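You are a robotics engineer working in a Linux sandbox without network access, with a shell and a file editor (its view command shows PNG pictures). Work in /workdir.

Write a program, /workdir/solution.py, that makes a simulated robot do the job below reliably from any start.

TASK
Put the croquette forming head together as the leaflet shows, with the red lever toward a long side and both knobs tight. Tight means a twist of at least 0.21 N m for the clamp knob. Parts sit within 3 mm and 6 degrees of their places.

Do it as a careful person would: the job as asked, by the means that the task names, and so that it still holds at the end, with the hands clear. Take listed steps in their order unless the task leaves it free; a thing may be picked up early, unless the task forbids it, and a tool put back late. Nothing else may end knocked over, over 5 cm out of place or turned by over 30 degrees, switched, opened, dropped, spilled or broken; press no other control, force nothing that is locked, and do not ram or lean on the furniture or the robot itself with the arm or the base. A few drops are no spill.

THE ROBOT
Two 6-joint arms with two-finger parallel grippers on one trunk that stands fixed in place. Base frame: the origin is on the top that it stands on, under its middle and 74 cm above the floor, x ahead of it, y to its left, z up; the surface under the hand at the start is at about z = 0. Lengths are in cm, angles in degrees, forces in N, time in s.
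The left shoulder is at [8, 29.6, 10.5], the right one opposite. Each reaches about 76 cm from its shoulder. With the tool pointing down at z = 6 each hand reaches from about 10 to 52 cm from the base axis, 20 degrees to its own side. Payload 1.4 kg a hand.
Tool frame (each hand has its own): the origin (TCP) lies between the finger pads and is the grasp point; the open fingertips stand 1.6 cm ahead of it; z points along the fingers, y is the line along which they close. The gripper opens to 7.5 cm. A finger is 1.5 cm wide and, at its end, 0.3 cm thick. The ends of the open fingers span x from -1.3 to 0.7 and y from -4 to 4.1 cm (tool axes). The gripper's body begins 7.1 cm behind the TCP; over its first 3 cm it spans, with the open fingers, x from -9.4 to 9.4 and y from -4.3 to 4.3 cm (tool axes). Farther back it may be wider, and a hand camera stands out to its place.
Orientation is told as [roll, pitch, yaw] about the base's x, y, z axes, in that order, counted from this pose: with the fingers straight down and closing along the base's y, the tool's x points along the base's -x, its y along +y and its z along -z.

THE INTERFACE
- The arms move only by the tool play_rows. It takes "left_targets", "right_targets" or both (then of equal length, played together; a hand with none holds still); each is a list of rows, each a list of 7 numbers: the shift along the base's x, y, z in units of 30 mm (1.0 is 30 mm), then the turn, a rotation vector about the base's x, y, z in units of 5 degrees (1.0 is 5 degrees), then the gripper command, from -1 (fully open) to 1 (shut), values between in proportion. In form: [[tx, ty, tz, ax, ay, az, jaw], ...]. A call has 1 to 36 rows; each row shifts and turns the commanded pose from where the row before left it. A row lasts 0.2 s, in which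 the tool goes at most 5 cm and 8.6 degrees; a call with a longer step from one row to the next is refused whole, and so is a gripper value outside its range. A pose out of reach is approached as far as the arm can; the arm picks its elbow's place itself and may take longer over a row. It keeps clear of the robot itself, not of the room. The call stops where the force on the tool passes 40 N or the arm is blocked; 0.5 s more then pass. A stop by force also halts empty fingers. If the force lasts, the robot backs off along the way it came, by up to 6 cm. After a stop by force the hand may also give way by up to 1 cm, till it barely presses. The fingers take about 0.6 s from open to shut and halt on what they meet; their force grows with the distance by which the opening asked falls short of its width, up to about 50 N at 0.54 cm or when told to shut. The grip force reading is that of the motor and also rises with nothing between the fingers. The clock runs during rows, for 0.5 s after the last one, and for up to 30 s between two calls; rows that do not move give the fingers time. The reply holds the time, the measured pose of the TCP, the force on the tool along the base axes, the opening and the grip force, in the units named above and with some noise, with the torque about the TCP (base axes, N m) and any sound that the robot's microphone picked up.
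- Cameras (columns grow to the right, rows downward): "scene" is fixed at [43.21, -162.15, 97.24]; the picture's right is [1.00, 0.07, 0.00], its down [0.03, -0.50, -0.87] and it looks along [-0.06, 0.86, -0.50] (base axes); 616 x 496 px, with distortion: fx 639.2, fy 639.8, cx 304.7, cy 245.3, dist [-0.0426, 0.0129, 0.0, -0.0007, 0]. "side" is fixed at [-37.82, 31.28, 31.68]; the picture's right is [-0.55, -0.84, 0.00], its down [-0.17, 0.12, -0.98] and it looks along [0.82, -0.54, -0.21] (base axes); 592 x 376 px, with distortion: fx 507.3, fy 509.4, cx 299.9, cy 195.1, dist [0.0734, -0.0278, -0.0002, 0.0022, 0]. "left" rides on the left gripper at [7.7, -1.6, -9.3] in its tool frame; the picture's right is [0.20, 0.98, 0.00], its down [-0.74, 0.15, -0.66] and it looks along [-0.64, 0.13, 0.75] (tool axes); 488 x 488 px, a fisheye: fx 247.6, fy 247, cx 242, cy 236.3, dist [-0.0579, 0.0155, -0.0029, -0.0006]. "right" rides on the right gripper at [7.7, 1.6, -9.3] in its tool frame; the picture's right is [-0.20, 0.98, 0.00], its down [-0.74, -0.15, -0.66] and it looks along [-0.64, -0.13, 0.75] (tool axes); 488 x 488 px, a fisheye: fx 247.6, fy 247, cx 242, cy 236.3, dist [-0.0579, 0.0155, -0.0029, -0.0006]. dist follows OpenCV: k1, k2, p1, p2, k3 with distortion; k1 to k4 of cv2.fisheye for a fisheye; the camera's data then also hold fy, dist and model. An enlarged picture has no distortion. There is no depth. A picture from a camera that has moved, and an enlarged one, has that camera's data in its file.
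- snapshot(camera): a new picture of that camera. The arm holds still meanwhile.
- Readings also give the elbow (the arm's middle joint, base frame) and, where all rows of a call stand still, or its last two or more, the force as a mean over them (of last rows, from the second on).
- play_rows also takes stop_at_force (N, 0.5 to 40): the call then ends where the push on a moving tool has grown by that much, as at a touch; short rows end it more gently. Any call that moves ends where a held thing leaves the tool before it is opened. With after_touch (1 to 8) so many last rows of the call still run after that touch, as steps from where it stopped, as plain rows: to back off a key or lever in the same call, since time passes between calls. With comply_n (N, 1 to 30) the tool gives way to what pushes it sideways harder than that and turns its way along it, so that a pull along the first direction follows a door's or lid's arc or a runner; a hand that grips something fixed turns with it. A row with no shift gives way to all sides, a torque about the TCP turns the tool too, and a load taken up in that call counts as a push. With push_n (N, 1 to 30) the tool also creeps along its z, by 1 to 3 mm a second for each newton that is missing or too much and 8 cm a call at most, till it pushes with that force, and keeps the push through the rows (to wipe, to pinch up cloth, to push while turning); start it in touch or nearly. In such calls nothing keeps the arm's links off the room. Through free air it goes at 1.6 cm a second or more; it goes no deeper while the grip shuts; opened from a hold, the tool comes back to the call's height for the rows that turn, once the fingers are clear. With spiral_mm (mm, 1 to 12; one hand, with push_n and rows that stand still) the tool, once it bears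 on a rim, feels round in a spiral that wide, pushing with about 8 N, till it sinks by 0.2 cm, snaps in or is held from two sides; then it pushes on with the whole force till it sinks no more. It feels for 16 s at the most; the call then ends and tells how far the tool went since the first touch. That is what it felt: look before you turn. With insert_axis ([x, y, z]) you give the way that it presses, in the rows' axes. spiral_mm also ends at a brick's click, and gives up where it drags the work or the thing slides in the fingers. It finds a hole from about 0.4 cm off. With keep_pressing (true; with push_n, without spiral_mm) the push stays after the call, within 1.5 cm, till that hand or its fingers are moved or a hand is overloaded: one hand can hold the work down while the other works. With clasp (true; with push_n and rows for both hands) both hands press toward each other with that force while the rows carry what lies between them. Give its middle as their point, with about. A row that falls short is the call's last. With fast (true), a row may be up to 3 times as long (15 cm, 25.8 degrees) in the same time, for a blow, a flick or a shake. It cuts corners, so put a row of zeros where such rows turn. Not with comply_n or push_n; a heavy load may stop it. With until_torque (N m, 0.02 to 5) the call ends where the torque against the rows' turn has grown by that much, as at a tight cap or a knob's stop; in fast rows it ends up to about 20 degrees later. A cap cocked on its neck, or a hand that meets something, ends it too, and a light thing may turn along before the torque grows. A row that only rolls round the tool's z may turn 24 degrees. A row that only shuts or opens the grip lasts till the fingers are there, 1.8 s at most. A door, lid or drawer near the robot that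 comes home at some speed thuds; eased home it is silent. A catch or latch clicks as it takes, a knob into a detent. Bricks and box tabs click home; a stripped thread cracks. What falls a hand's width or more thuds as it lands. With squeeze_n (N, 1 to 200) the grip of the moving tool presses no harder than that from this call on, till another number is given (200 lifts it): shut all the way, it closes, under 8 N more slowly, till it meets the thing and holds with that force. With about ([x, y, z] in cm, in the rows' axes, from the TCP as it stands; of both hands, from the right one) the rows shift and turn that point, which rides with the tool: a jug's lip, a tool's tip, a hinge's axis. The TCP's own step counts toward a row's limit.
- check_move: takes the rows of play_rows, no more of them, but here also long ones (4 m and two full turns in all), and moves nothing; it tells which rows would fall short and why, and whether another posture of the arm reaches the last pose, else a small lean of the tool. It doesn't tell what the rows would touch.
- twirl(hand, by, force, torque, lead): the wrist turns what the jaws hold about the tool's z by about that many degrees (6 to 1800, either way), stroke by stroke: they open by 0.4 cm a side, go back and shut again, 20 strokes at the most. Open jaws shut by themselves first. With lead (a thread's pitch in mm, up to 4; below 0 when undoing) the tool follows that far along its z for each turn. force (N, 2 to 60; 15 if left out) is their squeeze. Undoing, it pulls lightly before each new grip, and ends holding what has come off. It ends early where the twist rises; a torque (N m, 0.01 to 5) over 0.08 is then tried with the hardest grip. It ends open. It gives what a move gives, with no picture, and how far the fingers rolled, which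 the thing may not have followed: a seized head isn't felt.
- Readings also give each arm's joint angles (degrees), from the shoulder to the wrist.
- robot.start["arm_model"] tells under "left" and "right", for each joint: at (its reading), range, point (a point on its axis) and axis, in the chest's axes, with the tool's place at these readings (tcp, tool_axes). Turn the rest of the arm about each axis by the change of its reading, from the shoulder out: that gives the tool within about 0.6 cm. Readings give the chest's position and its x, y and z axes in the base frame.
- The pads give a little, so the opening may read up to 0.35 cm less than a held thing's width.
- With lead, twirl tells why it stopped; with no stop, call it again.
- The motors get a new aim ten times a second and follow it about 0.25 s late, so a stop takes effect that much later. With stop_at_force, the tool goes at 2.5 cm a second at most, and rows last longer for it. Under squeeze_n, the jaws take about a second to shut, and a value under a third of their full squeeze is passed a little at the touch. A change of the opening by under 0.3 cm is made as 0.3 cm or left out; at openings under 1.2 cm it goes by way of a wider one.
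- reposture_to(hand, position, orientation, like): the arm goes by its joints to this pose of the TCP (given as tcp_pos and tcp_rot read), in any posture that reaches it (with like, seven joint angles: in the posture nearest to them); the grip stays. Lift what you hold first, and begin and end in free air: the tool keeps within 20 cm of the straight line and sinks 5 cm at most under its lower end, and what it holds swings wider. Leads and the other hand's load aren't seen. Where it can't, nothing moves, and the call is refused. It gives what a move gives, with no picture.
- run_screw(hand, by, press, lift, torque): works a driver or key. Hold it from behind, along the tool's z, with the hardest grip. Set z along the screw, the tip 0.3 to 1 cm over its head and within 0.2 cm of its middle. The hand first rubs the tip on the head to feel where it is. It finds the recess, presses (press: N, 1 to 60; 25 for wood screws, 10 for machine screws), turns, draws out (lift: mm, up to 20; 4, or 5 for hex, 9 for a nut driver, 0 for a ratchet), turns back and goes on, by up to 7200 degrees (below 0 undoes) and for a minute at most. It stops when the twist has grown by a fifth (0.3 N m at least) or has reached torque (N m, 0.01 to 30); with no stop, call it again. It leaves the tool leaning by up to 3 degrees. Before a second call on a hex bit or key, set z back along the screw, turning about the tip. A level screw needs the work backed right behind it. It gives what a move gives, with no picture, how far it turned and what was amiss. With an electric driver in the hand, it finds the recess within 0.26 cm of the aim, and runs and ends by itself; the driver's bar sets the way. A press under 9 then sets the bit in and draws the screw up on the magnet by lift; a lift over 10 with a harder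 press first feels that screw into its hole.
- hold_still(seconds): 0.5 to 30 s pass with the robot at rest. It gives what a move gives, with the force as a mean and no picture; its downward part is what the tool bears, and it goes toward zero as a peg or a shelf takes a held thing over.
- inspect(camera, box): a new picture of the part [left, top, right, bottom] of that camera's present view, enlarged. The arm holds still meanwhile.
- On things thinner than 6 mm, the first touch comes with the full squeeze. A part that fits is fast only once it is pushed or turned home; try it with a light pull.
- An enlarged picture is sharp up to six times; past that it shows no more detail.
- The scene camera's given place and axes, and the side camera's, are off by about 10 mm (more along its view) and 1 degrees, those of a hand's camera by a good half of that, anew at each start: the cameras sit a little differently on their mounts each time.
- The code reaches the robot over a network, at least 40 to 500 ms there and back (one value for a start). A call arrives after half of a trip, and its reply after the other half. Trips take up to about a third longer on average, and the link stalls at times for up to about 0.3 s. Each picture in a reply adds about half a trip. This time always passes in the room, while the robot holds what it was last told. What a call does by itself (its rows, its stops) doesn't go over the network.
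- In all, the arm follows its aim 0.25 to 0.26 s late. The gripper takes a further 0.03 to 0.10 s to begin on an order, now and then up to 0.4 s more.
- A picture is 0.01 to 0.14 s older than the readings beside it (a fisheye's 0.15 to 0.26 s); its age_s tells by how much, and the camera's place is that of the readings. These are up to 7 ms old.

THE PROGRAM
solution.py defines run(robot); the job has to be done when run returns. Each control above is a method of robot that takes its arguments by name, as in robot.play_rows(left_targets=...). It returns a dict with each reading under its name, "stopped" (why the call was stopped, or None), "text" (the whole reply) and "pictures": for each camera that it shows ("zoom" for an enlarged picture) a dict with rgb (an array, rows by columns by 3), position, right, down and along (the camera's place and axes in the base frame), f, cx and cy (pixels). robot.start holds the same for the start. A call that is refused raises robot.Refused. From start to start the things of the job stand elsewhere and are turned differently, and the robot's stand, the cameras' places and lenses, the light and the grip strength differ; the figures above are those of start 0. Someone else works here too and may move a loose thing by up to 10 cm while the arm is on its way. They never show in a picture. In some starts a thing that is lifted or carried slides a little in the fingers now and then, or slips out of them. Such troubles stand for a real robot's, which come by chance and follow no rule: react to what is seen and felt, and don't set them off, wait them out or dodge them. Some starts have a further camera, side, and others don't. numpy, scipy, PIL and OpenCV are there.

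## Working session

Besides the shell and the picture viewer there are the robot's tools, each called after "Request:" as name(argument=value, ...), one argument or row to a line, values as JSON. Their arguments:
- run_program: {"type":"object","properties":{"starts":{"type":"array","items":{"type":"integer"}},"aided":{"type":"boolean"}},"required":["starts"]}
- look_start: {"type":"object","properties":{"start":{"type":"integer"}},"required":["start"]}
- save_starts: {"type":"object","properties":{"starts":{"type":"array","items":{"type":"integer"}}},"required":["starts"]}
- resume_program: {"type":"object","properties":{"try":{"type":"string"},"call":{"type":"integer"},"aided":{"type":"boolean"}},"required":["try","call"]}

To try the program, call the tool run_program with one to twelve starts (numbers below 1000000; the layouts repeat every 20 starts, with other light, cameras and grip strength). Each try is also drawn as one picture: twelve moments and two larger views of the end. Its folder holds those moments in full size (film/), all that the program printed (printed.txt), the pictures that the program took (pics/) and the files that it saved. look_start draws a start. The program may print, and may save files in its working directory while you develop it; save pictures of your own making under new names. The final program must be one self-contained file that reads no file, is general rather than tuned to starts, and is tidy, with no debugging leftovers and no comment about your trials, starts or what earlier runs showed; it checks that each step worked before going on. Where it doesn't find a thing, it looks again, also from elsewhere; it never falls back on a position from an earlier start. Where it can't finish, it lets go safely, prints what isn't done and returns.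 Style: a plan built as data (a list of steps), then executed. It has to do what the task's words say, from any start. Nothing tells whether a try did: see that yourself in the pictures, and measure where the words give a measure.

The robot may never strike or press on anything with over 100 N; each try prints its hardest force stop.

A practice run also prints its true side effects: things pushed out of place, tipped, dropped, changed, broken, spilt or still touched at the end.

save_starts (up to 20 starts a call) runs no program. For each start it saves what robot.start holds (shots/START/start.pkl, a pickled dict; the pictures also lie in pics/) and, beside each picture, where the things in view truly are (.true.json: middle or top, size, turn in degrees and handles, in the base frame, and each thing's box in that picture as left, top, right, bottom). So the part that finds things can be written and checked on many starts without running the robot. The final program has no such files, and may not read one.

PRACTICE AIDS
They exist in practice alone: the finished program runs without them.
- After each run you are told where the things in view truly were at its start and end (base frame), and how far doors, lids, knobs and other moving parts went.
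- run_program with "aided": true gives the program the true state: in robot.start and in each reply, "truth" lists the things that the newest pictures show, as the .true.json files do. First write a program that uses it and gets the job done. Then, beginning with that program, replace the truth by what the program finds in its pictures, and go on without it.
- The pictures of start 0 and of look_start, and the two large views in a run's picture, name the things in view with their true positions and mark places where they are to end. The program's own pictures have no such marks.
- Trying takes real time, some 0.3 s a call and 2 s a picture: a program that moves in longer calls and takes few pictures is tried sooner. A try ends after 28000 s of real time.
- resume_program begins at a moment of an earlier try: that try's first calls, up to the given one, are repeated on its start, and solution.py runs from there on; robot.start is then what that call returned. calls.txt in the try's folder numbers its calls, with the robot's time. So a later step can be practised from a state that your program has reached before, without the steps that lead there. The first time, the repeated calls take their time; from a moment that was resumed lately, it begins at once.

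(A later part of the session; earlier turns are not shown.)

```bash
cd /workdir; cat src/grasp.py src/plan.py src/hand.py
```

```text
# ---------------------------------------------------------------- choosing grasps

# ways: where the fingertips go and how the hand is turned (part frame); twins: turns that leave the part alike;
# rise: how far above its grasp the hand is clear of the part; leans: how the fingers may lean against the part's axis;
# safe_lean: beyond it the fingers tend to ride off the part; askew: by how many degrees it may tilt as it is put down.
LEANS = (0, 7, 14, 20, 26, 32, 38, 42, 45, 47, 49, 51, -12, -24)
Grip = namedtuple("Grip", "ways width twins rise leans safe_lean askew", defaults=[LEANS, 180, 0])
ALL_ROUND = range(0, 360, 5)
GRIPS = {
    "jaw": Grip([((PEG[0], PEG[1], 1.6), yaw) for yaw in range(0, 360, 15)], 1.2, [0], 2.3),
    "ring": Grip([((*polar(3.47, a), 0.03), a + side) for a in range(-45, 226, 15) for side in (90, -90)], 4.2, [0], 1.6, safe_lean=20),
    "bridge": Grip([((0, 0, 0.12), 0)], 5.5, [0, 180], 1.8),
    "sleeve": Grip([((0, 0, 1.7), 0)], 1.8, ALL_ROUND, 2.4),
    "knob": Grip([((0, 0, 0.6), 0), ((0, 0, 1.15), 0)], 2.9, ALL_ROUND, 2.2),
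    "nozzle": Grip([((0, 0, 1.8), 0)], 4.0, ALL_ROUND, 2.5),
    "tube": Grip([((0, 0, 3.3), 0)], 2.4, ALL_ROUND, 2.1),
}
# Good for moving a part nearer, but not firm enough for fitting it.
SPARE_GRIPS = {"ring": [Grip([((0, -LEVER, 1.0), yaw) for yaw in range(0, 360, 15)], 1.8, [0], 3.2)]}
# For parts that have fallen over; a hand that leans by RIGHTING_LEAN against one clears the table before and after.
RIGHTING_LEAN = -43
SIDE_LEANS = (-90, 90, -70, 110, -60, 60, 57, 55, 125, 135, -46, RIGHTING_LEAN, -41, -131)
SIDE_GRIPS = {kind: Grip([((0, 0, z), 180) for z in heights], GRIPS[kind].width, range(0, 360, 15), 3.0, SIDE_LEANS, askew=6)
              for kind, heights in (("sleeve", [2.0]), ("knob", [0.95, 0.35]), ("nozzle", [1.8]), ("tube", [3.2]))}
GRIP_POINT = np.array([-0.1, 0.0, FINGER_TIP])
STEEPEST_FITTING = 26
PICK_GAP, RELEASE_GAP = 1.7, 0.8
BAD_GRASP = np.array([0.2, 0.2, 0.2, 0.8])
ROLLS = (0, 14, -14, 22, -22)
EASY_GRASP, DETOUR_COST = 3.0, 1.5
Grasp = namedtuple("Grasp", "cost part grip hand target")
NO_GRASP = Grasp(np.inf, None, None, None, None)


def hand_on(way, lean):
    """The tool's pose in the part's frame."""
    point, yaw = way
    slope = np.sin(np.radians(lean))
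    return tool_pose(np.add(point, (*polar(0.5 * slope, yaw), 0.45 * abs(slope))), yaw, lean) @ pose(p=-GRIP_POINT)


def awkwardness(arm, relief, T, opening, rise, sway=0.0):
    """A cost for having the hand at T and up to rise above it; infinite where it cannot be."""
    top = T if arm.margin(T) <= 1.5 else arm.above(T, rise, sway)
    margin = min(arm.margin(T), arm.margin(top))
    if margin <= 1.5:
        return np.inf
    points = hand_points(round(opening, 1))
    points = apply(T, points) + (0.15 - 0.09 * (np.linalg.norm(points, axis=1) - 3.5).clip(0))[:, None] * UP
    if relief.clearance(points, 0.25) < 0:
        return np.inf
    tight = sum(cost for room, cost in ((0.5, 1.0), (1.0, 0.5), (1.75, 0.25)) if relief.clearance(points, room) < 0)
    strain = 0.08 * max(0, 12 - margin) + 0.15 * max(arm.stretch(T), arm.stretch(top) - 4)
    return tight + strain + 0.3 * arm.joints(T)[5] ** 2 + 3 * abs(T[2, 1])


def screened(arm, relief, T, part):
    """The share of the part that other things hide from the camera when the hand is at T."""
    points = part.shape.points
    P = np.linspace(apply(part.T, points[::len(points) // 16]), apply(T, arm.mount[:3, 3]), 25)[1:].reshape(-1, 3)
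    return (P[:, 2] < relief.under(P, 0.0)).reshape(24, -1).any(0).mean()


def crowding(bench, part, T):
    """A cost for how near the part, if put at T, would come to those that still lie about."""
    here = apply(T, part.shape.points[::10])[:, None, :2]
    gaps = [np.linalg.norm(here - p.points()[::10, :2], axis=2).min() for p in bench.parts if p.seat is None and p is not part]
    return sum(np.interp(room, (1.0, 2.5, 5.0), (6.0, 1.0, 0.0)) for room in gaps)


def pick_cost(arm, bench, relief, part, grip, T):
    if any(np.allclose(T, bad, rtol=0, atol=BAD_GRASP) for bad in bench.bad_grasps):
        return np.inf
    cost = awkwardness(arm, relief, T, grip.width + PICK_GAP, grip.rise, 0.5)
    return cost + 4 * screened(arm, relief, raised(T, grip.rise), part) ** 2 if cost < np.inf else cost


def rolled(hand, roll):
    """The hand tipped sideways about its fingertips."""
    tips = pose(p=apply(hand, GRIP_POINT))
    return tips @ pose(turn(np.radians(roll) * unit(cross(hand[:3, 1], UP)))) @ inv(tips) @ hand


def best_grasp(arm, bench, parts, grip, targets, rise, steepest=180, roll=0):
    """The easiest way to take one of the parts to one of the target poses."""
    best, reliefs = NO_GRASP, [bench.relief(part) for part in parts]
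    there = reliefs[0] if len(parts) == 1 else bench.relief()
    crowded = np.array([crowding(bench, parts[0], T) for T in targets], float)
    tilt = 90 * (1 - round(parts[0].T[2, 2]))
    for lean, way in product(grip.leans, grip.ways):
        slant = 0.03 * abs(abs(lean) - tilt) + 5 * (abs(lean) > grip.safe_lean)
        if slant >= best.cost or abs(lean) > steepest:
            continue
        turned, puts = ([flat(0, 0, twin) @ hand_on(way, lean - less) for twin in grip.twins]
                        for less in (0, np.sign(lean) * grip.askew))
        cost, part, G = min(((slant + pick_cost(arm, bench, relief, part, grip, part.T @ rolled(G, roll)), part, G)
                             for part, relief in zip(parts, reliefs) for G in turned), key=lambda pick: pick[0])
        for (target, extra), put in product(zip(targets, crowded - crowded.min(initial=np.inf)), puts):
            if cost + extra < best.cost:
                total = cost + extra + awkwardness(arm, there, target @ put, grip.width + RELEASE_GAP, rise)
                if total < best.cost:
                    best = Grasp(total, part, grip, rolled(G, roll), target @ put @ inv(G))
    return best


def nearer_grasp(arm, bench, parts):
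    """A way to move one of the parts to a free spot; the hand tips sideways only if it must."""
    best, kind = NO_GRASP, parts[0].kind
    for roll, grip, part in product(ROLLS, [GRIPS[kind], *SPARE_GRIPS.get(kind, [])], parts):
        if best.cost > EASY_GRASP:
            grasp = best_grasp(arm, bench, [part], grip, free_spots(arm, bench, part), grip.rise, roll=roll)
            best = min(best, grasp, key=lambda g: g.cost)
    return best


def righting_grasp(arm, bench, part):
    """A way to stand a fallen part up, or else to lay it where that can be done."""
    grip, relief, lying = SIDE_GRIPS[part.kind], bench.relief(part), free_spots(arm, bench, part, fallen=True)
    hand = hand_on(grip.ways[0], RIGHTING_LEAN)
    handy = [T for T in lying if awkwardness(arm, relief, T @ hand, grip.width + PICK_GAP, grip.rise) < 1.0]
    for spots, most in ((free_spots(arm, bench, part), 2 * EASY_GRASP), (handy, np.inf), (lying, np.inf)):
        grasp = best_grasp(arm, bench, [part], grip, spots, grip.rise)
        if grasp.cost < most:
            break
    return grasp


def choose_grasp(arm, bench, parts, targets, rise):
    """The grasp to go on with, and whether it takes a part to a target or only to a better place."""
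    standing = [part for part in parts if not has_fallen(part.T)]
    if not standing:
        return righting_grasp(arm, bench, parts[0]), False
    direct = best_grasp(arm, bench, standing, GRIPS[parts[0].kind], targets, rise, STEEPEST_FITTING)
    detour = nearer_grasp(arm, bench, standing) if direct.cost > EASY_GRASP else NO_GRASP
    return (detour, False) if detour.cost + DETOUR_COST < direct.cost else (direct, True)


def free_spots(arm, bench, part, fallen=False):
    """Poses on empty table, amid the places where parts have lain and within easy reach."""
    relief, spots = bench.relief(part), []
    known = cv2.convexHull(np.vstack(bench.used).astype(np.float32))
    headings = (0, 110, 180, 250) if fallen else range(0, PERIODS.get(part.kind, 45), 45)
    for radius, azimuth, heading in product((28, 34, 40), range(-20, 80, 8), headings):
        x, y = arm.chain.base[:2] + polar(radius, azimuth)
        T = resting(part.kind, x, y, heading + fallen * azimuth, fallen)
        if cv2.pointPolygonTest(known, (x, y), True) > 3 and relief.under(apply(T, part.shape.points[::6]), 2.5).max() < 0.05:
            spots.append(T)
    return spots


STROKE_STEP, KNOB_OPENING = 10, 4.6


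def best_stroke(arm, bench, knob):
    """Poses of the hand about the knob's foot, in clockwise order, for the longest stroke that the arm can make."""
    foot, relief, best = pose(p=knob.T[:3, 3]), bench.relief(knob), []
    azimuth, _ = arm.polar(knob.middle())
    for lean in (0, 7, 14, 20, 26, 32):
        hands = [hand_on(((0, 0, 0.7), azimuth + a), lean) for a in range(90, -91, -STROKE_STEP)]
        runs = groupby(hands, lambda hand: np.isfinite(awkwardness(arm, relief, raised(foot @ hand, -0.8), KNOB_OPENING, 1.5)))
        longest = max((list(run) for possible, run in runs if possible), key=len, default=[])
        if len(longest) > len(best) + 2:
            best = longest
    if len(best) < 5:
        raise Trouble("the hand cannot turn the knob")
    return best


# ---------------------------------------------------------------- the plan

# seats: where the part may end (plate frame); onto: the parts that guide it; depth: how far it goes down on them;
# bias: how far to one side it starts, to keep off its neighbours.
Fitting = namedtuple("Fitting", "name kind seats onto depth bias", defaults=[(0, 0, 0)])
Screwing = namedtuple("Screwing", "name seat")
JAW_BIASES = [(0, 0, 0)] + [(0.03, 0.06, 0)] * 4 + [(0.07, 0.015, 0)]
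JAW_LEVEL = PLATE_TOP + JAW_TOP
BRIDGE_LEVEL = PLATE_TOP + SLEEVE_TOP
KNOB_LEVEL = BRIDGE_LEVEL + BRIDGE_TOP
THREAD_LEVEL = KNOB_LEVEL + 0.78
NOZZLE_LEVEL = KNOB_LEVEL - SPIGOT
STUDS = (("first", -STUD_X), ("second", STUD_X))
PLAN = [
    *(Fitting(f"jaw {k + 1} on its pin", "jaw", [flat(0, 0, 60 * k, PLATE_TOP)], "plate", JAW_TOP, bias)
      for k, bias in enumerate(JAW_BIASES)),
    Fitting("drive ring over the pegs", "ring", [flat(0, 0, yaw, JAW_LEVEL) for yaw in (0, 180)], "jaw", 1.6),
    *(Fitting(f"{which} sleeve on its stud", "sleeve", [flat(x, 0, 0, PLATE_TOP)], "plate", STUD_TOP - PLATE_TOP) for which, x in STUDS),
    Fitting("bridge on the studs", "bridge", [flat(0, 0, 0, BRIDGE_LEVEL)], "plate", STUD_TOP - BRIDGE_LEVEL),
    *(step for which, x in STUDS for step in (
        Fitting(f"{which} knob on its stud", "knob", [flat(x, 0, 0, THREAD_LEVEL)], "plate", STUD_TOP - THREAD_LEVEL),
        Screwing(f"{which} knob screwed tight", flat(x, 0, 0, KNOB_LEVEL)))),
    Fitting("nozzle in the bridge", "nozzle", [flat(0, 0, 0, NOZZLE_LEVEL)], "bridge", SPIGOT),
    Fitting("filling tube in the nozzle", "tube", [flat(0, 0, 0, NOZZLE_LEVEL + NOZZLE_TOP - SHANK)], "nozzle", SHANK),
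]


# ---------------------------------------------------------------- picking up and setting down

IN_HAND = np.array([0.15, 0.05, 0.15, 0.012, 0.025, 0.04])
UPSIDE_DOWN_HANDICAP = 0.1
BACK_OFF = pose(p=(0, 0, -2.5))
SIDESTEPS = [np.r_[polar(r, a), 0.7] for r in (0, 0.7, 1.4, 2.0) for a in range(0, 360, 30)]


def likely_holds(hold, point):
    """The hold once the fingers have centred the part's point: with its sides pressed flat to the pads, or not."""
    squaring = np.arcsin(hold[1, 2]) * unit(cross((0, 1, 0), hold[:3, 2]))
    return [pose(R, apply(hold, point) * (1, 0, 1) - R @ point) for R in (turn(squaring) @ hold[:3, :3], hold[:3, :3])]


class Hand:
    """The gripper with the part that it holds by a grip; hold is that part's pose in the tool's frame."""

    def __init__(self, arm, bench):
        self.arm, self.bench = arm, bench
        self.part, self.grip, self.hold, self.doubt, self.share = None, None, None, None, 0.0

    def reach(self, T, opening):
        self.arm.travel(self.arm.within_reach(T), self.bench.skyline(), opening)

    def carry(self, T):
        self.doubt = np.diag(IN_HAND ** 2)
        self.arm.travel(self.arm.within_reach(T), self.bench.skyline(self.part), 0.0, apply(self.hold, self.part.shape.points[::3]))

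    def has(self, grip):
        """Whether the fingers stand as far apart as they do in that grip."""
        return -0.5 < self.arm.opening() - grip.width < 0.3

    def sight_loose(self, part, first=False):
        """Look at a loose part from close by and note where it lies, unless it is hidden from there."""
        if screened(self.arm, self.bench.relief(part), self.arm.tool(), part) > 0.6:
            return
        view, before = self.arm.look_at(part.points()), part.T
        poses = [before, overturned(part.kind, before)] if first and part.kind in TWO_ENDED else [before]
        fits = [seek_part(view, part.kind, T, self.bench.bodies(part), 2.0 if first else 1.0) for T in poses]
        fit = max(fits, key=lambda fit: fit.share + UPSIDE_DOWN_HANDICAP * (fit.X[2, 2] < -0.5))
        if fit.share < 0.45:
            raise Trouble(f"the {part.kind} is not where it was")
        part.T = fit.X
        if before[:3, 2] @ part.T[:3, 2] < 0:
            raise Overturned(f"the {part.kind} is the other way round")

    def look_at_held(self):
        return self.arm.look_at(apply(self.arm.tool() @ self.hold, self.part.shape.points), least=100)

    def slid_hold(self, view, others):
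        """Of the ways in which the part can have slid or swung in the fingers, the one that the picture shows."""
        pad = pose(p=GRIP_POINT - (0, 0, 0.7))
        swings = [pad @ pose(turn(np.radians([0, pitch, spin]))) @ inv(pad) @ self.hold
                  for pitch in range(-24, 25, 4) for spin in (range(-18, 19, 6) if self.part.kind == "jaw" else [0])]
        grid, eye = lattice((1.0, 0.125), None, (1.25, 0.125), None, None, None), inv(self.arm.mount)
        found = [(best_shift(view, [(self.part.shape, hold)], eye, grid, others, blur=4), hold) for hold in swings]
        (X, _), hold = max(found, key=lambda f: f[0][1])
        return self.arm.mount @ X @ hold

    def sight_held(self, view):
        """Note how the part sits in the hand."""
        part, eye, hold = self.part, inv(self.arm.mount), self.hold
        others = [(shape, inv(view.T) @ B) for shape, B in self.bench.bodies(part)]
        fit = fit_edges(view, [(part.shape, hold)], eye, self.doubt, others, reach=12)
        if fit.share < self.share - 0.08:
            slid = self.slid_hold(view, others)
            second = fit_edges(view, [(part.shape, slid)], eye, 2 * IN_HAND, others, reach=12)
            if second.share > fit.share + 0.05:
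                fit, hold, self.doubt = second, slid, np.diag(IN_HAND ** 2)
        if fit.share < 0.4 or not self.has(self.grip):
            raise Trouble(f"the {part.kind} is not in the hand as it should be")
        self.hold, self.share = self.arm.mount @ fit.X @ hold, fit.share
        self.doubt = np.linalg.inv(np.linalg.inv(self.doubt) + fit.info) + np.diag((IN_HAND / 4) ** 2)
        part.T = view.tool @ self.hold

    def close_on(self, grasp, wary):
        """Steer the open fingers onto the part by sight and shut them; when wary, check its neighbours first."""
        arm, part, grip = self.arm, grasp.part, grasp.grip
        self.reach(arm.above(part.T @ grasp.hand, 3.0) @ BACK_OFF, grip.width + PICK_GAP)
        if wary and self.bench.review([arm.look()]):
            raise Trouble("something has been moved")
        self.sight_loose(part, first=True)
        for _ in range(4):
            arm.settle(arm.above(part.T @ grasp.hand, grip.rise), 0.6)
            self.sight_loose(part)
            if np.linalg.norm(gap(arm.above(part.T @ grasp.hand, grip.rise), arm.tool())[:3] * [1, 0.6, 0.4]) < 0.18:
                break
        tipped = PICK_GAP / 2 * abs(arm.tool()[2, 1])  # by this much the lower finger of a tipped hand rises as it shuts
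        if arm.lower(raised(part.T @ grasp.hand, -tipped)) < 0.5 + tipped:
            arm.grip(0.0)
        if arm.asked or not self.has(grip):
            self.bench.bad_grasps.append(part.T @ grasp.hand)
            arm.grip(grip.width + PICK_GAP)
            arm.lift(grip.rise + 1.0)
            raise Trouble(f"the fingers missed the {part.kind}")

    def lift_clear(self, rise):
        """Raise the held part over its neighbours; off the table it first draws away from them, so as not to catch on one."""
        arm, relief = self.arm, self.bench.relief(self.part)
        points = apply(arm.tool() @ self.hold, self.part.shape.points)
        if points[:, 2].min() < 1.0:
            both = np.vstack([points, apply(arm.tool(), hand_points(round(arm.opening(), 1)))])
            step = max(SIDESTEPS, key=lambda step: sum(relief.clearance(both + step, room) > 0 for room in (0.25, 0.75, 1.25)))
            if step[:2].any():
                arm.move(arm.within_reach(pose(p=step) @ arm.goal()), 0.4)
                points += step
        arm.lift(max(rise, 1.0 - relief.clearance(points, 1.0)))

    def pick(self, grasp, wary):
        arm, part = self.arm, grasp.part
        try:
            self.close_on(grasp, wary)
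        except Trouble as trouble:
            if not isinstance(trouble, (Unreachable, Overturned)):
                self.bench.forget(part)
            raise
        holds = likely_holds(inv(arm.tool()) @ part.T, apply(grasp.hand, GRIP_POINT))
        self.part, self.grip, self.hold, self.doubt, self.share = part, grasp.grip, holds[0], np.diag(IN_HAND ** 2), 0.65
        self.lift_clear(grasp.grip.rise)
        arm.move(arm.within_reach(arm.goal() @ BACK_OFF))
        view = self.look_at_held()
        self.hold = max(holds, key=lambda hold: fit_edges(view, [(part.shape, hold)], inv(arm.mount), IN_HAND, reach=12).share)
        self.sight_held(view)

    def let_go(self):
        self.arm.grip(self.grip.width + RELEASE_GAP)
        self.part = None
        self.arm.lift(self.grip.rise + 0.5)

    def set_down(self, target):
        """Stand the held part on the table."""
        arm, part = self.arm, self.part
        self.carry(raised(target @ inv(self.hold), 2.0) @ BACK_OFF)
        with suppress(Trouble):
            self.sight_held(self.look_at_held())
        T = target @ inv(self.hold)
        arm.settle(raised(T, 1.0), 0.6)
        arm.touch_down(2.8)
        part.T = laid_flat(part.kind, target)
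        self.let_go()

    def free(self):
        """Get the hand empty: put aside what it holds, or note that the part has slipped out."""
        arm, part = self.arm, self.part
        if part is None:
            return
        arm.grip(0.0, squeeze_n=200)
        if arm.opening() < 0.4:
            self.part = None
            self.bench.forget(part)
            return
        self.lift_clear(0.5)
        relief, opening = self.bench.relief(part), self.grip.width + RELEASE_GAP
        for fallen in (False, True)[:1 + (part.kind in FALLEN)]:
            spots = [T @ flat(0, 0, twin) for T in free_spots(arm, self.bench, part, fallen) for twin in self.grip.twins]
            costs = [awkwardness(arm, relief, T @ inv(self.hold), opening, 2.0) for T in spots]
            if np.isfinite(costs).any():
                return self.set_down(spots[int(np.argmin(costs))])
        raise Trouble(f"there is no room to put the {part.kind} down")
```

```bash
cd /workdir; cat src/arm.py src/bench.py
```

```text
# ---------------------------------------------------------------- the arm

class Trouble(Exception):
    """A step did not go as it should."""


class Halted(Trouble):
    """The robot ended a move early."""


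class Overturned(Trouble):
    """A part turns out to lie the other way round."""


class Unreachable(Trouble):
    """The arm cannot get to a pose."""

    def __init__(self):
        super().__init__("a pose is out of reach")


class Relief:
    """The height of whatever stands on the table, cell by cell."""

    CELL, CORNER, SIZE = 0.25, np.array([-30.0, -90.0]), (580, 520)

    def __init__(self, bodies, floor=0.0):
        self.heights, self.grown = np.full(self.SIZE, floor, np.float32), {}
        tiers = [apply(T, np.c_[outline, np.full(len(outline), z)])
                 for shape, T in bodies for slab in shape.slabs for z, outline in slab.tiers()]
        tiers = [(points[:, 2].max(), points) for points in tiers]
        for points in (apply(T, shape.points) for shape, T in bodies if has_fallen(T)):
            tiers.append((points[:, 2].max(), points[ConvexHull(points[:, :2]).vertices]))
        for height, outline in sorted(tiers, key=lambda tier: tier[0]):
            cells = np.round((outline[:, :2] - self.CORNER) / self.CELL * 16).astype(np.int32)
            cv2.fillPoly(self.heights, [cells], max(float(height), floor), shift=4)

    def under(self, P, margin):
        """The greatest height within the margin around each point."""
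        if margin not in self.grown:
            size = 2 * round(margin / self.CELL) + 1
            self.grown[margin] = cv2.dilate(self.heights, cv2.getStructuringElement(cv2.MORPH_ELLIPSE, (size, size)))
        ij = np.clip(((P[:, :2] - self.CORNER) / self.CELL + 0.5).astype(int), 0, np.array(self.SIZE[::-1]) - 1)
        return self.grown[margin][ij[:, 1], ij[:, 0]]

    def clearance(self, P, margin):
        return float((P[:, 2] - self.under(P, margin)).min())


def read_pose(reply, side):
    turned = Rotation.from_euler("xyz", reply[side + "_tcp_rot"], degrees=True).as_matrix()
    return pose(turned @ DOWN_AXES, reply[side + "_tcp_pos"])


def rows_along(poses, jaw):
    return [[*map(float, np.r_[(B[:3, 3] - A[:3, 3]) / 3, np.degrees(turn_of(B[:3, :3] @ A[:3, :3].T)) / 5, jaw])]
            for A, B in zip(poses[:-1], poses[1:])]


def between(A, B, t):
    return pose(turn(t * turn_of(B[:3, :3] @ A[:3, :3].T)) @ A[:3, :3], A[:3, 3] + t * (B[:3, 3] - A[:3, 3]))


def paced(poses, speed):
    """The path through the poses as one pose per row, eased at both ends; speed is in cm per row."""
    steps = [max(np.linalg.norm(B[:3, 3] - A[:3, 3]) / speed, np.linalg.norm(gap(A, B)[3:]) / np.radians(7.0))
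             for A, B in zip(poses[:-1], poses[1:])]
    ends = np.r_[0, np.cumsum(steps)]
    if ends[-1] < 1e-6:
        return poses[-1:]
    n = int(np.ceil(ends[-1] + 1.2))
    shares = np.minimum(1.0, 0.4 * np.minimum(np.arange(n) + 1, n - np.arange(n)))
    places = np.interp(np.cumsum(shares) / shares.sum() * ends[-1], ends, np.arange(len(ends)))
    legs = np.minimum(places.astype(int), len(poses) - 2)
    return [between(poses[i], poses[i + 1], at - i) for i, at in zip(legs, places)]


class Arm:
    """The right arm with its camera.

    Poses are the readings as corrected by the joints' offsets. They fit the pictures, but all lie beside the base
    frame by the same small shift, which matters only for how far the arm reaches.
    """

    SHAKE = np.radians([1.0, 1.0, -1.0, 1.0, 1.0, 1.0])
    HEADROOM, ELBOWROOM, EASY_ELBOW = 3.2, 2.0, 44.0

    def __init__(self, robot):
        self.robot, self.reply = robot, robot.start
        self.chain = Chain(robot.start, "right")
        self.aim = self.read()
        self.lens = View(robot.start["pictures"]["right"])
        self.given_mount = inv(self.aim) @ self.lens.read
        self.mount, self.offsets, self.shift = self.given_mount, np.zeros(6), np.zeros(3)
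        self.asked = FULL_OPENING
        self.stands = Relief([(stands_shape(self.chain.base), np.eye(4))])

    def read(self):
        return read_pose(self.reply, "right")

    def true(self, read):
        return self.chain.forward(self.chain.inverse(read) + self.offsets)

    def tool(self):
        return self.true(self.read())

    def goal(self):
        return self.true(self.aim)

    def opening(self):
        return self.reply["right_grip_width"]

    def joints(self, T):
        return self.chain.inverse(T) - self.offsets

    def postures(self, T):
        """The joints' angles at T, as they read and as they are."""
        return np.array([self.joints(T), self.chain.inverse(pose(p=self.shift) @ T)])

    def margin(self, T):
        return self.chain.margins(self.postures(T)).min()

    def reaches(self, T):
        """Whether the arm gets to T, however the hand may have to roll."""
        return self.chain.margins(self.postures(T))[:, :5].min() > 1.5

    def stretch(self, T):
        """Degrees by which the elbow is too straight; there the joints' friction reads as a great force."""
        return max(0.0, self.EASY_ELBOW - np.degrees(self.postures(T)[:, 2].min()))

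    def polar(self, p):
        """Azimuth and distance of a point from the arm's base."""
        x, y = p[:2] - self.chain.base[:2]
        return np.degrees(np.arctan2(y, x)), np.hypot(x, y)

    def station(self, azimuth, radius, z, lean=0.0, spin=0.0):
        T = tool_pose(self.chain.base + np.r_[polar(radius, azimuth), z], azimuth, lean)
        return T @ pose(about_z(-spin))

    def easiest(self, poses):
        """The first of the poses that the arm takes with ease, or else the one that strains it least."""
        strains = []
        for T in poses:
            strains.append((self.stretch(T) if self.reaches(T) else np.inf, T))
            if strains[-1][0] < 4:
                break
        return min(strains, key=lambda strain: strain[0])[1]

    def within_reach(self, T):
        """T, leaned outward as far as it takes to reach it."""
        across = about_z(self.polar(T[:3, 3])[0])[:, 1]
        T = self.easiest(pose(turn(-np.radians(lean) * across) @ T[:3, :3], T[:3, 3]) for lean in range(40))
        if not self.reaches(T):
            raise Unreachable
        return T

    def above(self, T, rise, sway=0.5):
        """T raised, and drawn in toward the arm's base by up to sway times the rise if that is easier."""
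        inward = np.r_[polar(-rise, self.polar(T[:3, 3])[0]), 0]
        return self.easiest(pose(T[:3, :3], T[:3, 3] + rise * UP + share * inward) for share in np.arange(0, sway + 0.01, 0.1))

    def play_joints(self, path, **options):
        if self.chain.margins(path[-1]).min() < -3:
            raise Unreachable
        poses = [self.aim] + [self.chain.forward(q) for q in path]
        rows = rows_along(poses, np.clip(1 - 2 * self.asked / FULL_OPENING, -1, 1))
        for i in range(0, len(rows), 36):
            try:
                self.reply = self.robot.play_rows(right_targets=rows[i:i + 36], **options)
            except self.robot.Refused as refusal:
                raise Trouble(f"a move was refused ({refusal})") from None
            self.aim = poses[min(i + 36, len(rows))]
            if self.reply["stopped"] or "out of reach" in self.reply["text"]:
                self.aim = self.read()
                raise Halted(f"the arm stopped ({self.reply['stopped'] or 'it fell short'})")

    def play(self, poses, **options):
        self.play_joints([self.joints(T) for T in poses], **options)

    def move(self, T, speed=1.0):
        self.play(paced([self.goal(), T], speed) + [T])

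    def grip(self, opening, **options):
        self.asked = opening
        self.play([self.goal()], **options)

    def shake(self, T, size=0.9):
        """Joint angles for a fading shake about T, which takes the friction out of the joints."""
        return [self.joints(T) + self.SHAKE * s * (-1) ** k for k, s in enumerate(np.linspace(size, 0, 10))]

    def settle(self, T, drop=0.0):
        """Come to rest at T, from drop above it."""
        above = self.above(T, drop)
        path = [self.joints(P) for P in paced([self.goal(), above], 1.0)] + self.shake(above)
        self.play_joints(path + [self.joints(P) for P in paced([above, T, T], 0.3) + [T]])
        self.aim = between(self.aim, self.read(), 0.6)

    def lower(self, T):
        """Go down to T in stages, each from where the hand has really got to; gives the height still missing."""
        self.move(raised(T, 0.6), 0.6)
        for _ in range(2):
            short = self.tool()[2, 3] - T[2, 3]
            if short > 0.1:
                self.move(raised(self.goal(), -min(short, 0.9)), 0.3)
        return self.tool()[2, 3] - T[2, 3]

    def touch_down(self, most):
        """Go down step by step until the hand stays behind its aim, then ease off."""
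        top, height = self.goal(), self.tool()[2, 3]
        for depth in np.arange(0.4, most, 0.4):
            self.move(raised(top, -depth), 0.3)
            lag = depth - height + self.tool()[2, 3]
            if lag > 0.6:
                self.move(raised(top, lag - depth - 0.25))
                return

    def lift(self, rise):
        self.move(self.within_reach(self.above(self.goal(), rise)), 0.8)

    def twist(self):
        """The torque (N m) that resists a clockwise turn of the hand."""
        return self.reply["right_ft_torque"][2]

    def route(self, stops, relief, points):
        """Poses along the joints' way through the stops, each high enough to clear everything."""
        poses = []
        for a, b in zip(stops[:-1], stops[1:]):
            n = 2 + int(np.degrees(np.abs((b - a) * [2, 1, 1, 1, 1, 0.7]).max()) / 3)
            poses += [self.chain.forward(q + self.offsets) for q in np.linspace(a, b, n)]
        lifts = np.zeros(len(poses))
        for _ in range(3):
            lack = np.array([self.HEADROOM - relief.clearance(apply(T, points), self.ELBOWROOM) for T in poses]).clip(0)
            apart = np.abs(np.arange(len(lack)) - np.arange(len(lack))[:, None])
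            lack = (lack - 0.4 * (apart - 1).clip(0)).max(1)
            lifts += lack
            if lifts.max() > 15:
                return None
            if lack.max() < 0.1:
                break
            try:
                poses = [self.within_reach(raised(T, lift)) for T, lift in zip(poses, lack)]
            except Unreachable:
                return None
        return poses if all(self.stands.clearance(apply(T, points), 0.0) > 0 for T in poses) else None

    def travel(self, T, relief, opening, load=np.zeros((0, 3))):
        """Go up, set the fingers, go across and down to T; load holds points on what is carried (tool frame)."""
        points = np.vstack([hand_points(round(max(opening, self.opening()), 1)), load])
        a, b = self.joints(self.goal()), self.joints(T)
        hub = self.joints(self.station(20, 28, 12))[:5]
        for stops in ([a, b], [a, np.r_[hub, a[5]], np.r_[hub, b[5]], b]):
            way = self.route(stops, relief, points)
            if way:
                path = paced([self.goal(), way[0]], 1.5) + way[:1]
                if opening != self.asked:
                    self.play(path)
                    path, self.asked = [], opening
                self.play(path + paced(way, 3.0) + way[-1:] + paced([way[-1], T], 1.5) + [T])
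                return
        raise Unreachable

    def look(self, box=None):
        """A picture from the hand's camera: the whole, or the part box enlarged."""
        if box is None:
            view = View(self.robot.snapshot(camera="right")["pictures"]["right"])
        else:
            view = View(self.robot.inspect(camera="right", box=[int(v) for v in box])["pictures"]["zoom"])
        view.joints, view.opening = self.chain.inverse(self.read()), self.opening()
        return self.place_camera(view)

    def look_at(self, points, least=120):
        """An enlarged picture of the points (base frame), as far as they lie well within the lens's circle."""
        uv = self.lens.project(apply(inv(self.tool() @ self.mount), points))
        centre = np.array([self.lens.cx, self.lens.cy])
        inner = np.linalg.norm(uv - centre, axis=1) < 175
        uv = uv[inner] if inner.any() else centre[None]
        middle, half = (uv.min(0) + uv.max(0)) / 2, max(np.ptp(uv, axis=0).max() + 36, least) / 2
        while np.hypot(*(np.abs(middle - centre) + half)) > 215:
            middle, half = middle + 0.02 * (centre - middle), 0.98 * half
        return self.look(np.r_[middle - half, middle + half])

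    def place_camera(self, view):
        view.tool = self.chain.forward(view.joints + self.offsets)
        view.T = view.tool @ self.mount
        view.hidden = [(gripper_shape(view.opening), inv(self.mount))]
        return view

    def calibrate(self, sightings, fingers, plate):
        """Fit the joints' offsets and the camera's mount to sightings of the plate and of the fingers."""
        def weights(fit, floor):
            return np.linalg.cholesky(np.linalg.inv(np.linalg.inv(fit.info + 1e-3 * np.eye(6)) + np.diag(np.square(floor)))).T

        plate_weights = [weights(fit, [0.12, 0.12, 0.12, 0.004, 0.004, 0.004]) for _, fit in sightings]
        finger_weights = [weights(fit, [0.01, 0.01, 0.01, 0.002, 0.002, 0.002]) for fit in fingers]

        def misses(x):
            mount, placed = nudge(self.given_mount, x[6:12]), plate @ flat(*x[12:])
            parts = [x[:6] / np.radians([1, 3, 3, 3, 3, 3]), x[6:9] / 0.5, x[9:12] / 0.01]
            parts += [W @ gap(fit.X, inv(mount)) for fit, W in zip(fingers, finger_weights)]
            parts += [W @ gap(fit.X, inv(self.chain.forward(q + x[:6]) @ mount) @ placed)
                      for (q, fit), W in zip(sightings, plate_weights)]
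            return np.concatenate(parts)

        x = np.zeros(15)
        for loss in ("soft_l1", "cauchy"):
            x = least_squares(misses, x, loss=loss, f_scale=2.0, x_scale="jac").x
        self.offsets, self.mount = x[:6], nudge(self.given_mount, x[6:12])
        over_plate = self.station(*self.polar(plate[:3, 3]), 5)
        self.shift = (over_plate - self.true(over_plate))[:3, 3] * (1, 1, 0)
        return plate @ flat(*x[12:])


def park_left_arm(robot):
    """Swing the left arm out to its own side, where it is in nobody's way."""
    chain = Chain(robot.start, "left")
    start = read_pose(robot.start, "left")
    x, y, _ = start[:3, 3] - chain.base
    way = [start] + [tool_pose(chain.base + np.r_[polar(17, a), 14], a) for a in np.linspace(np.degrees(np.arctan2(y, x)), 90, 12)]
    way.append(tool_pose(chain.base + (0, 32, 15), 90))
    robot.play_rows(left_targets=rows_along([start] + paced(way, 2.5), -1.0))


# ---------------------------------------------------------------- the map of the table

COUNTS = {"plate": 1, "ring": 1, "bridge": 1, "jaw": 6, "nozzle": 1, "knob": 2, "tube": 1, "sleeve": 2}
TALLEST_PART = 4.5
Evidence = namedtuple("Evidence", "weight share T")


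class Part:
    """A thing on the table; once it is fitted, seat is its place in the plate's frame."""

    def __init__(self, kind, T):
        self.kind, self.shape, self.T, self.seat = kind, SHAPES[kind], T, None

    def middle(self):
        return apply(self.T, middle_of(self.kind))

    def points(self):
        return apply(self.T, self.shape.points)


def is_free(relief, kind, T):
    """Whether next to nothing else stands where the part would."""
    inner = middle_of(kind) + 0.8 * (SHAPES[kind].points[::8] - middle_of(kind))
    return np.mean(relief.under(apply(T, inner), 0.0) > 0.1) < 0.1


def same_place(kind, A, B):
    near = np.linalg.norm(apply(A, middle_of(kind)) - apply(B, middle_of(kind))) < 0.8 and A[:3, 2] @ B[:3, 2] > 0.98
    return near and (kind not in PERIODS or abs(wrap(yaw_of(A) - yaw_of(B), PERIODS[kind])) < 10)


class Bench:
    """What stands where; used holds points at which there is known to be table."""

    def __init__(self, base):
        self.fixtures, self.parts = [(stands_shape(base), np.eye(4))], []
        self.used, self.struck, self.bad_grasps = [], [], []

    @property
    def plate(self):
        return self.of("plate")[0]

    def of(self, kind):
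        return [p for p in self.parts if p.kind == kind]

    def loose(self, kind):
        return [p for p in self.of(kind) if p.seat is None]

    def fitted(self):
        return [p for p in self.parts if p.seat is not None and p.kind != "plate"]

    def missing(self):
        return [kind for kind, count in COUNTS.items() if len(self.of(kind)) < count]

    def bodies(self, *without):
        return self.fixtures + [(p.shape, p.T) for p in self.parts if p not in without]

    def relief(self, *without):
        return Relief(self.bodies(*without))

    def skyline(self, carried=None):
        """What the hand has to pass over: the known things, and any part that could stand anywhere."""
        return Relief(self.bodies(carried)[1:], TALLEST_PART if self.parts else STUD_TOP - 1.5)

    def add(self, kind, T):
        part = Part(kind, T)
        part.seat = np.eye(4) if kind == "plate" else None
        self.parts.append(part)
        self.used.append(part.points()[::10, :2])
        return part

    def forget(self, part):
        self.parts = [p for p in self.parts if p is not part]
        self.struck.append(part)

    def strikes(self, kind, T):
        """How often such a part has been struck off the map at that place."""
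        return sum(p.kind == kind and same_place(kind, p.T, T) for p in self.struck)

    def put_plate(self, T):
        for part in self.parts:
            if part.seat is not None:
                part.T = laid_flat("plate", T) @ part.seat

    def sight_assembly(self, view, without=None):
        """The plate's frame as the picture shows it, going by the plate and all that is fitted to it."""
        fixed = [self.plate] + [p for p in self.fitted() if p is not without]
        fit = seek(view, [(p.shape, p.seat) for p in fixed], self.plate.T, CALIBRATED, self.bodies(*fixed))
        if fit.share < 0.4:
            raise Trouble("the base plate is not where it was")
        self.put_plate(fit.X)
        return fit.X

    def sight_guides(self, view, kind):
        """The plate's frame, going in the end only by the parts of one kind, which are to guide the next."""
        frame, eye = self.sight_assembly(view), inv(view.T)
        guides = [p for p in self.of(kind) if p.seat is not None]
        others = [(p.shape, eye @ (p.T if p.seat is None else frame @ p.seat)) for p in self.parts if p not in guides]
        spread = [0.1, 0.1, 0.02, 0.001, 0.001, 0.01]
        return view.T @ fit_edges(view, [(p.shape, p.seat) for p in guides], eye @ frame, spread, others, reach=8).X

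    def evidence(self, views, kind, T, *without):
        """How much the pictures show of the place T, how well they agree that such a part is there, and its pose."""
        votes, bodies, enough = [], self.bodies(*without), min(450, 0.3 * len(SHAPES[kind].points))
        for view in views:
            distance = np.linalg.norm(apply(T, middle_of(kind)) - view.T[:3, 3])
            if distance < 42:
                fit = fit_part(view, kind, T, others=bodies, reach=max(6, 200 / distance))
                votes.append((min(1.0, (25 / distance) ** 2) * min(1.0, fit.count / enough) ** 2, fit))
        weight = sum(w for w, _ in votes)
        if weight == 0:
            return Evidence(0.0, 0.0, T)
        best = max(votes, key=lambda v: v[0] * v[1].share)[1]
        return Evidence(weight, sum(w * fit.share for w, fit in votes) / weight, laid_flat(kind, best.X))

    def review(self, views):
        """Strike those loose parts off the map that the pictures show to be gone; tells whether there were any."""
        looked = [(p, self.evidence(views, p.kind, p.T, p)) for p in self.parts if p.seat is None]
        gone = [part for part, seen in looked if seen.weight > 0.7 and seen.share < 0.33]
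        for part in gone:
            self.forget(part)
        return bool(gone)

    def detect(self, views, least, fallen_too):
        """Add those of the missing parts that the pictures show with at least so much support."""
        guesses = {kind: [] for kind in self.missing()}
        for overhead in map(Overhead, views if guesses else []):
            for kind in guesses:
                guesses[kind] += overhead.matches(kind, COUNTS[kind] + 4)
                if fallen_too and kind in FALLEN:
                    guesses[kind] += overhead.matches(kind, 10, fallen=True)
        for kind in guesses:
            relief, candidates = self.relief(), []
            for _, T in sorted(guesses[kind], key=lambda m: -m[0]):
                if is_free(relief, kind, T) and not any(same_place(kind, T, U) for _, U in candidates):
                    seen = self.evidence(views, kind, T)
                    candidates.append((seen.share * seen.weight / (seen.weight + 0.2), seen.T))
            for support, T in sorted(candidates, key=lambda c: 0.1 * self.strikes(kind, c[1]) - c[0]):
                if support > least and kind in self.missing() and is_free(self.relief(), kind, T):
                    self.add(kind, T)
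```

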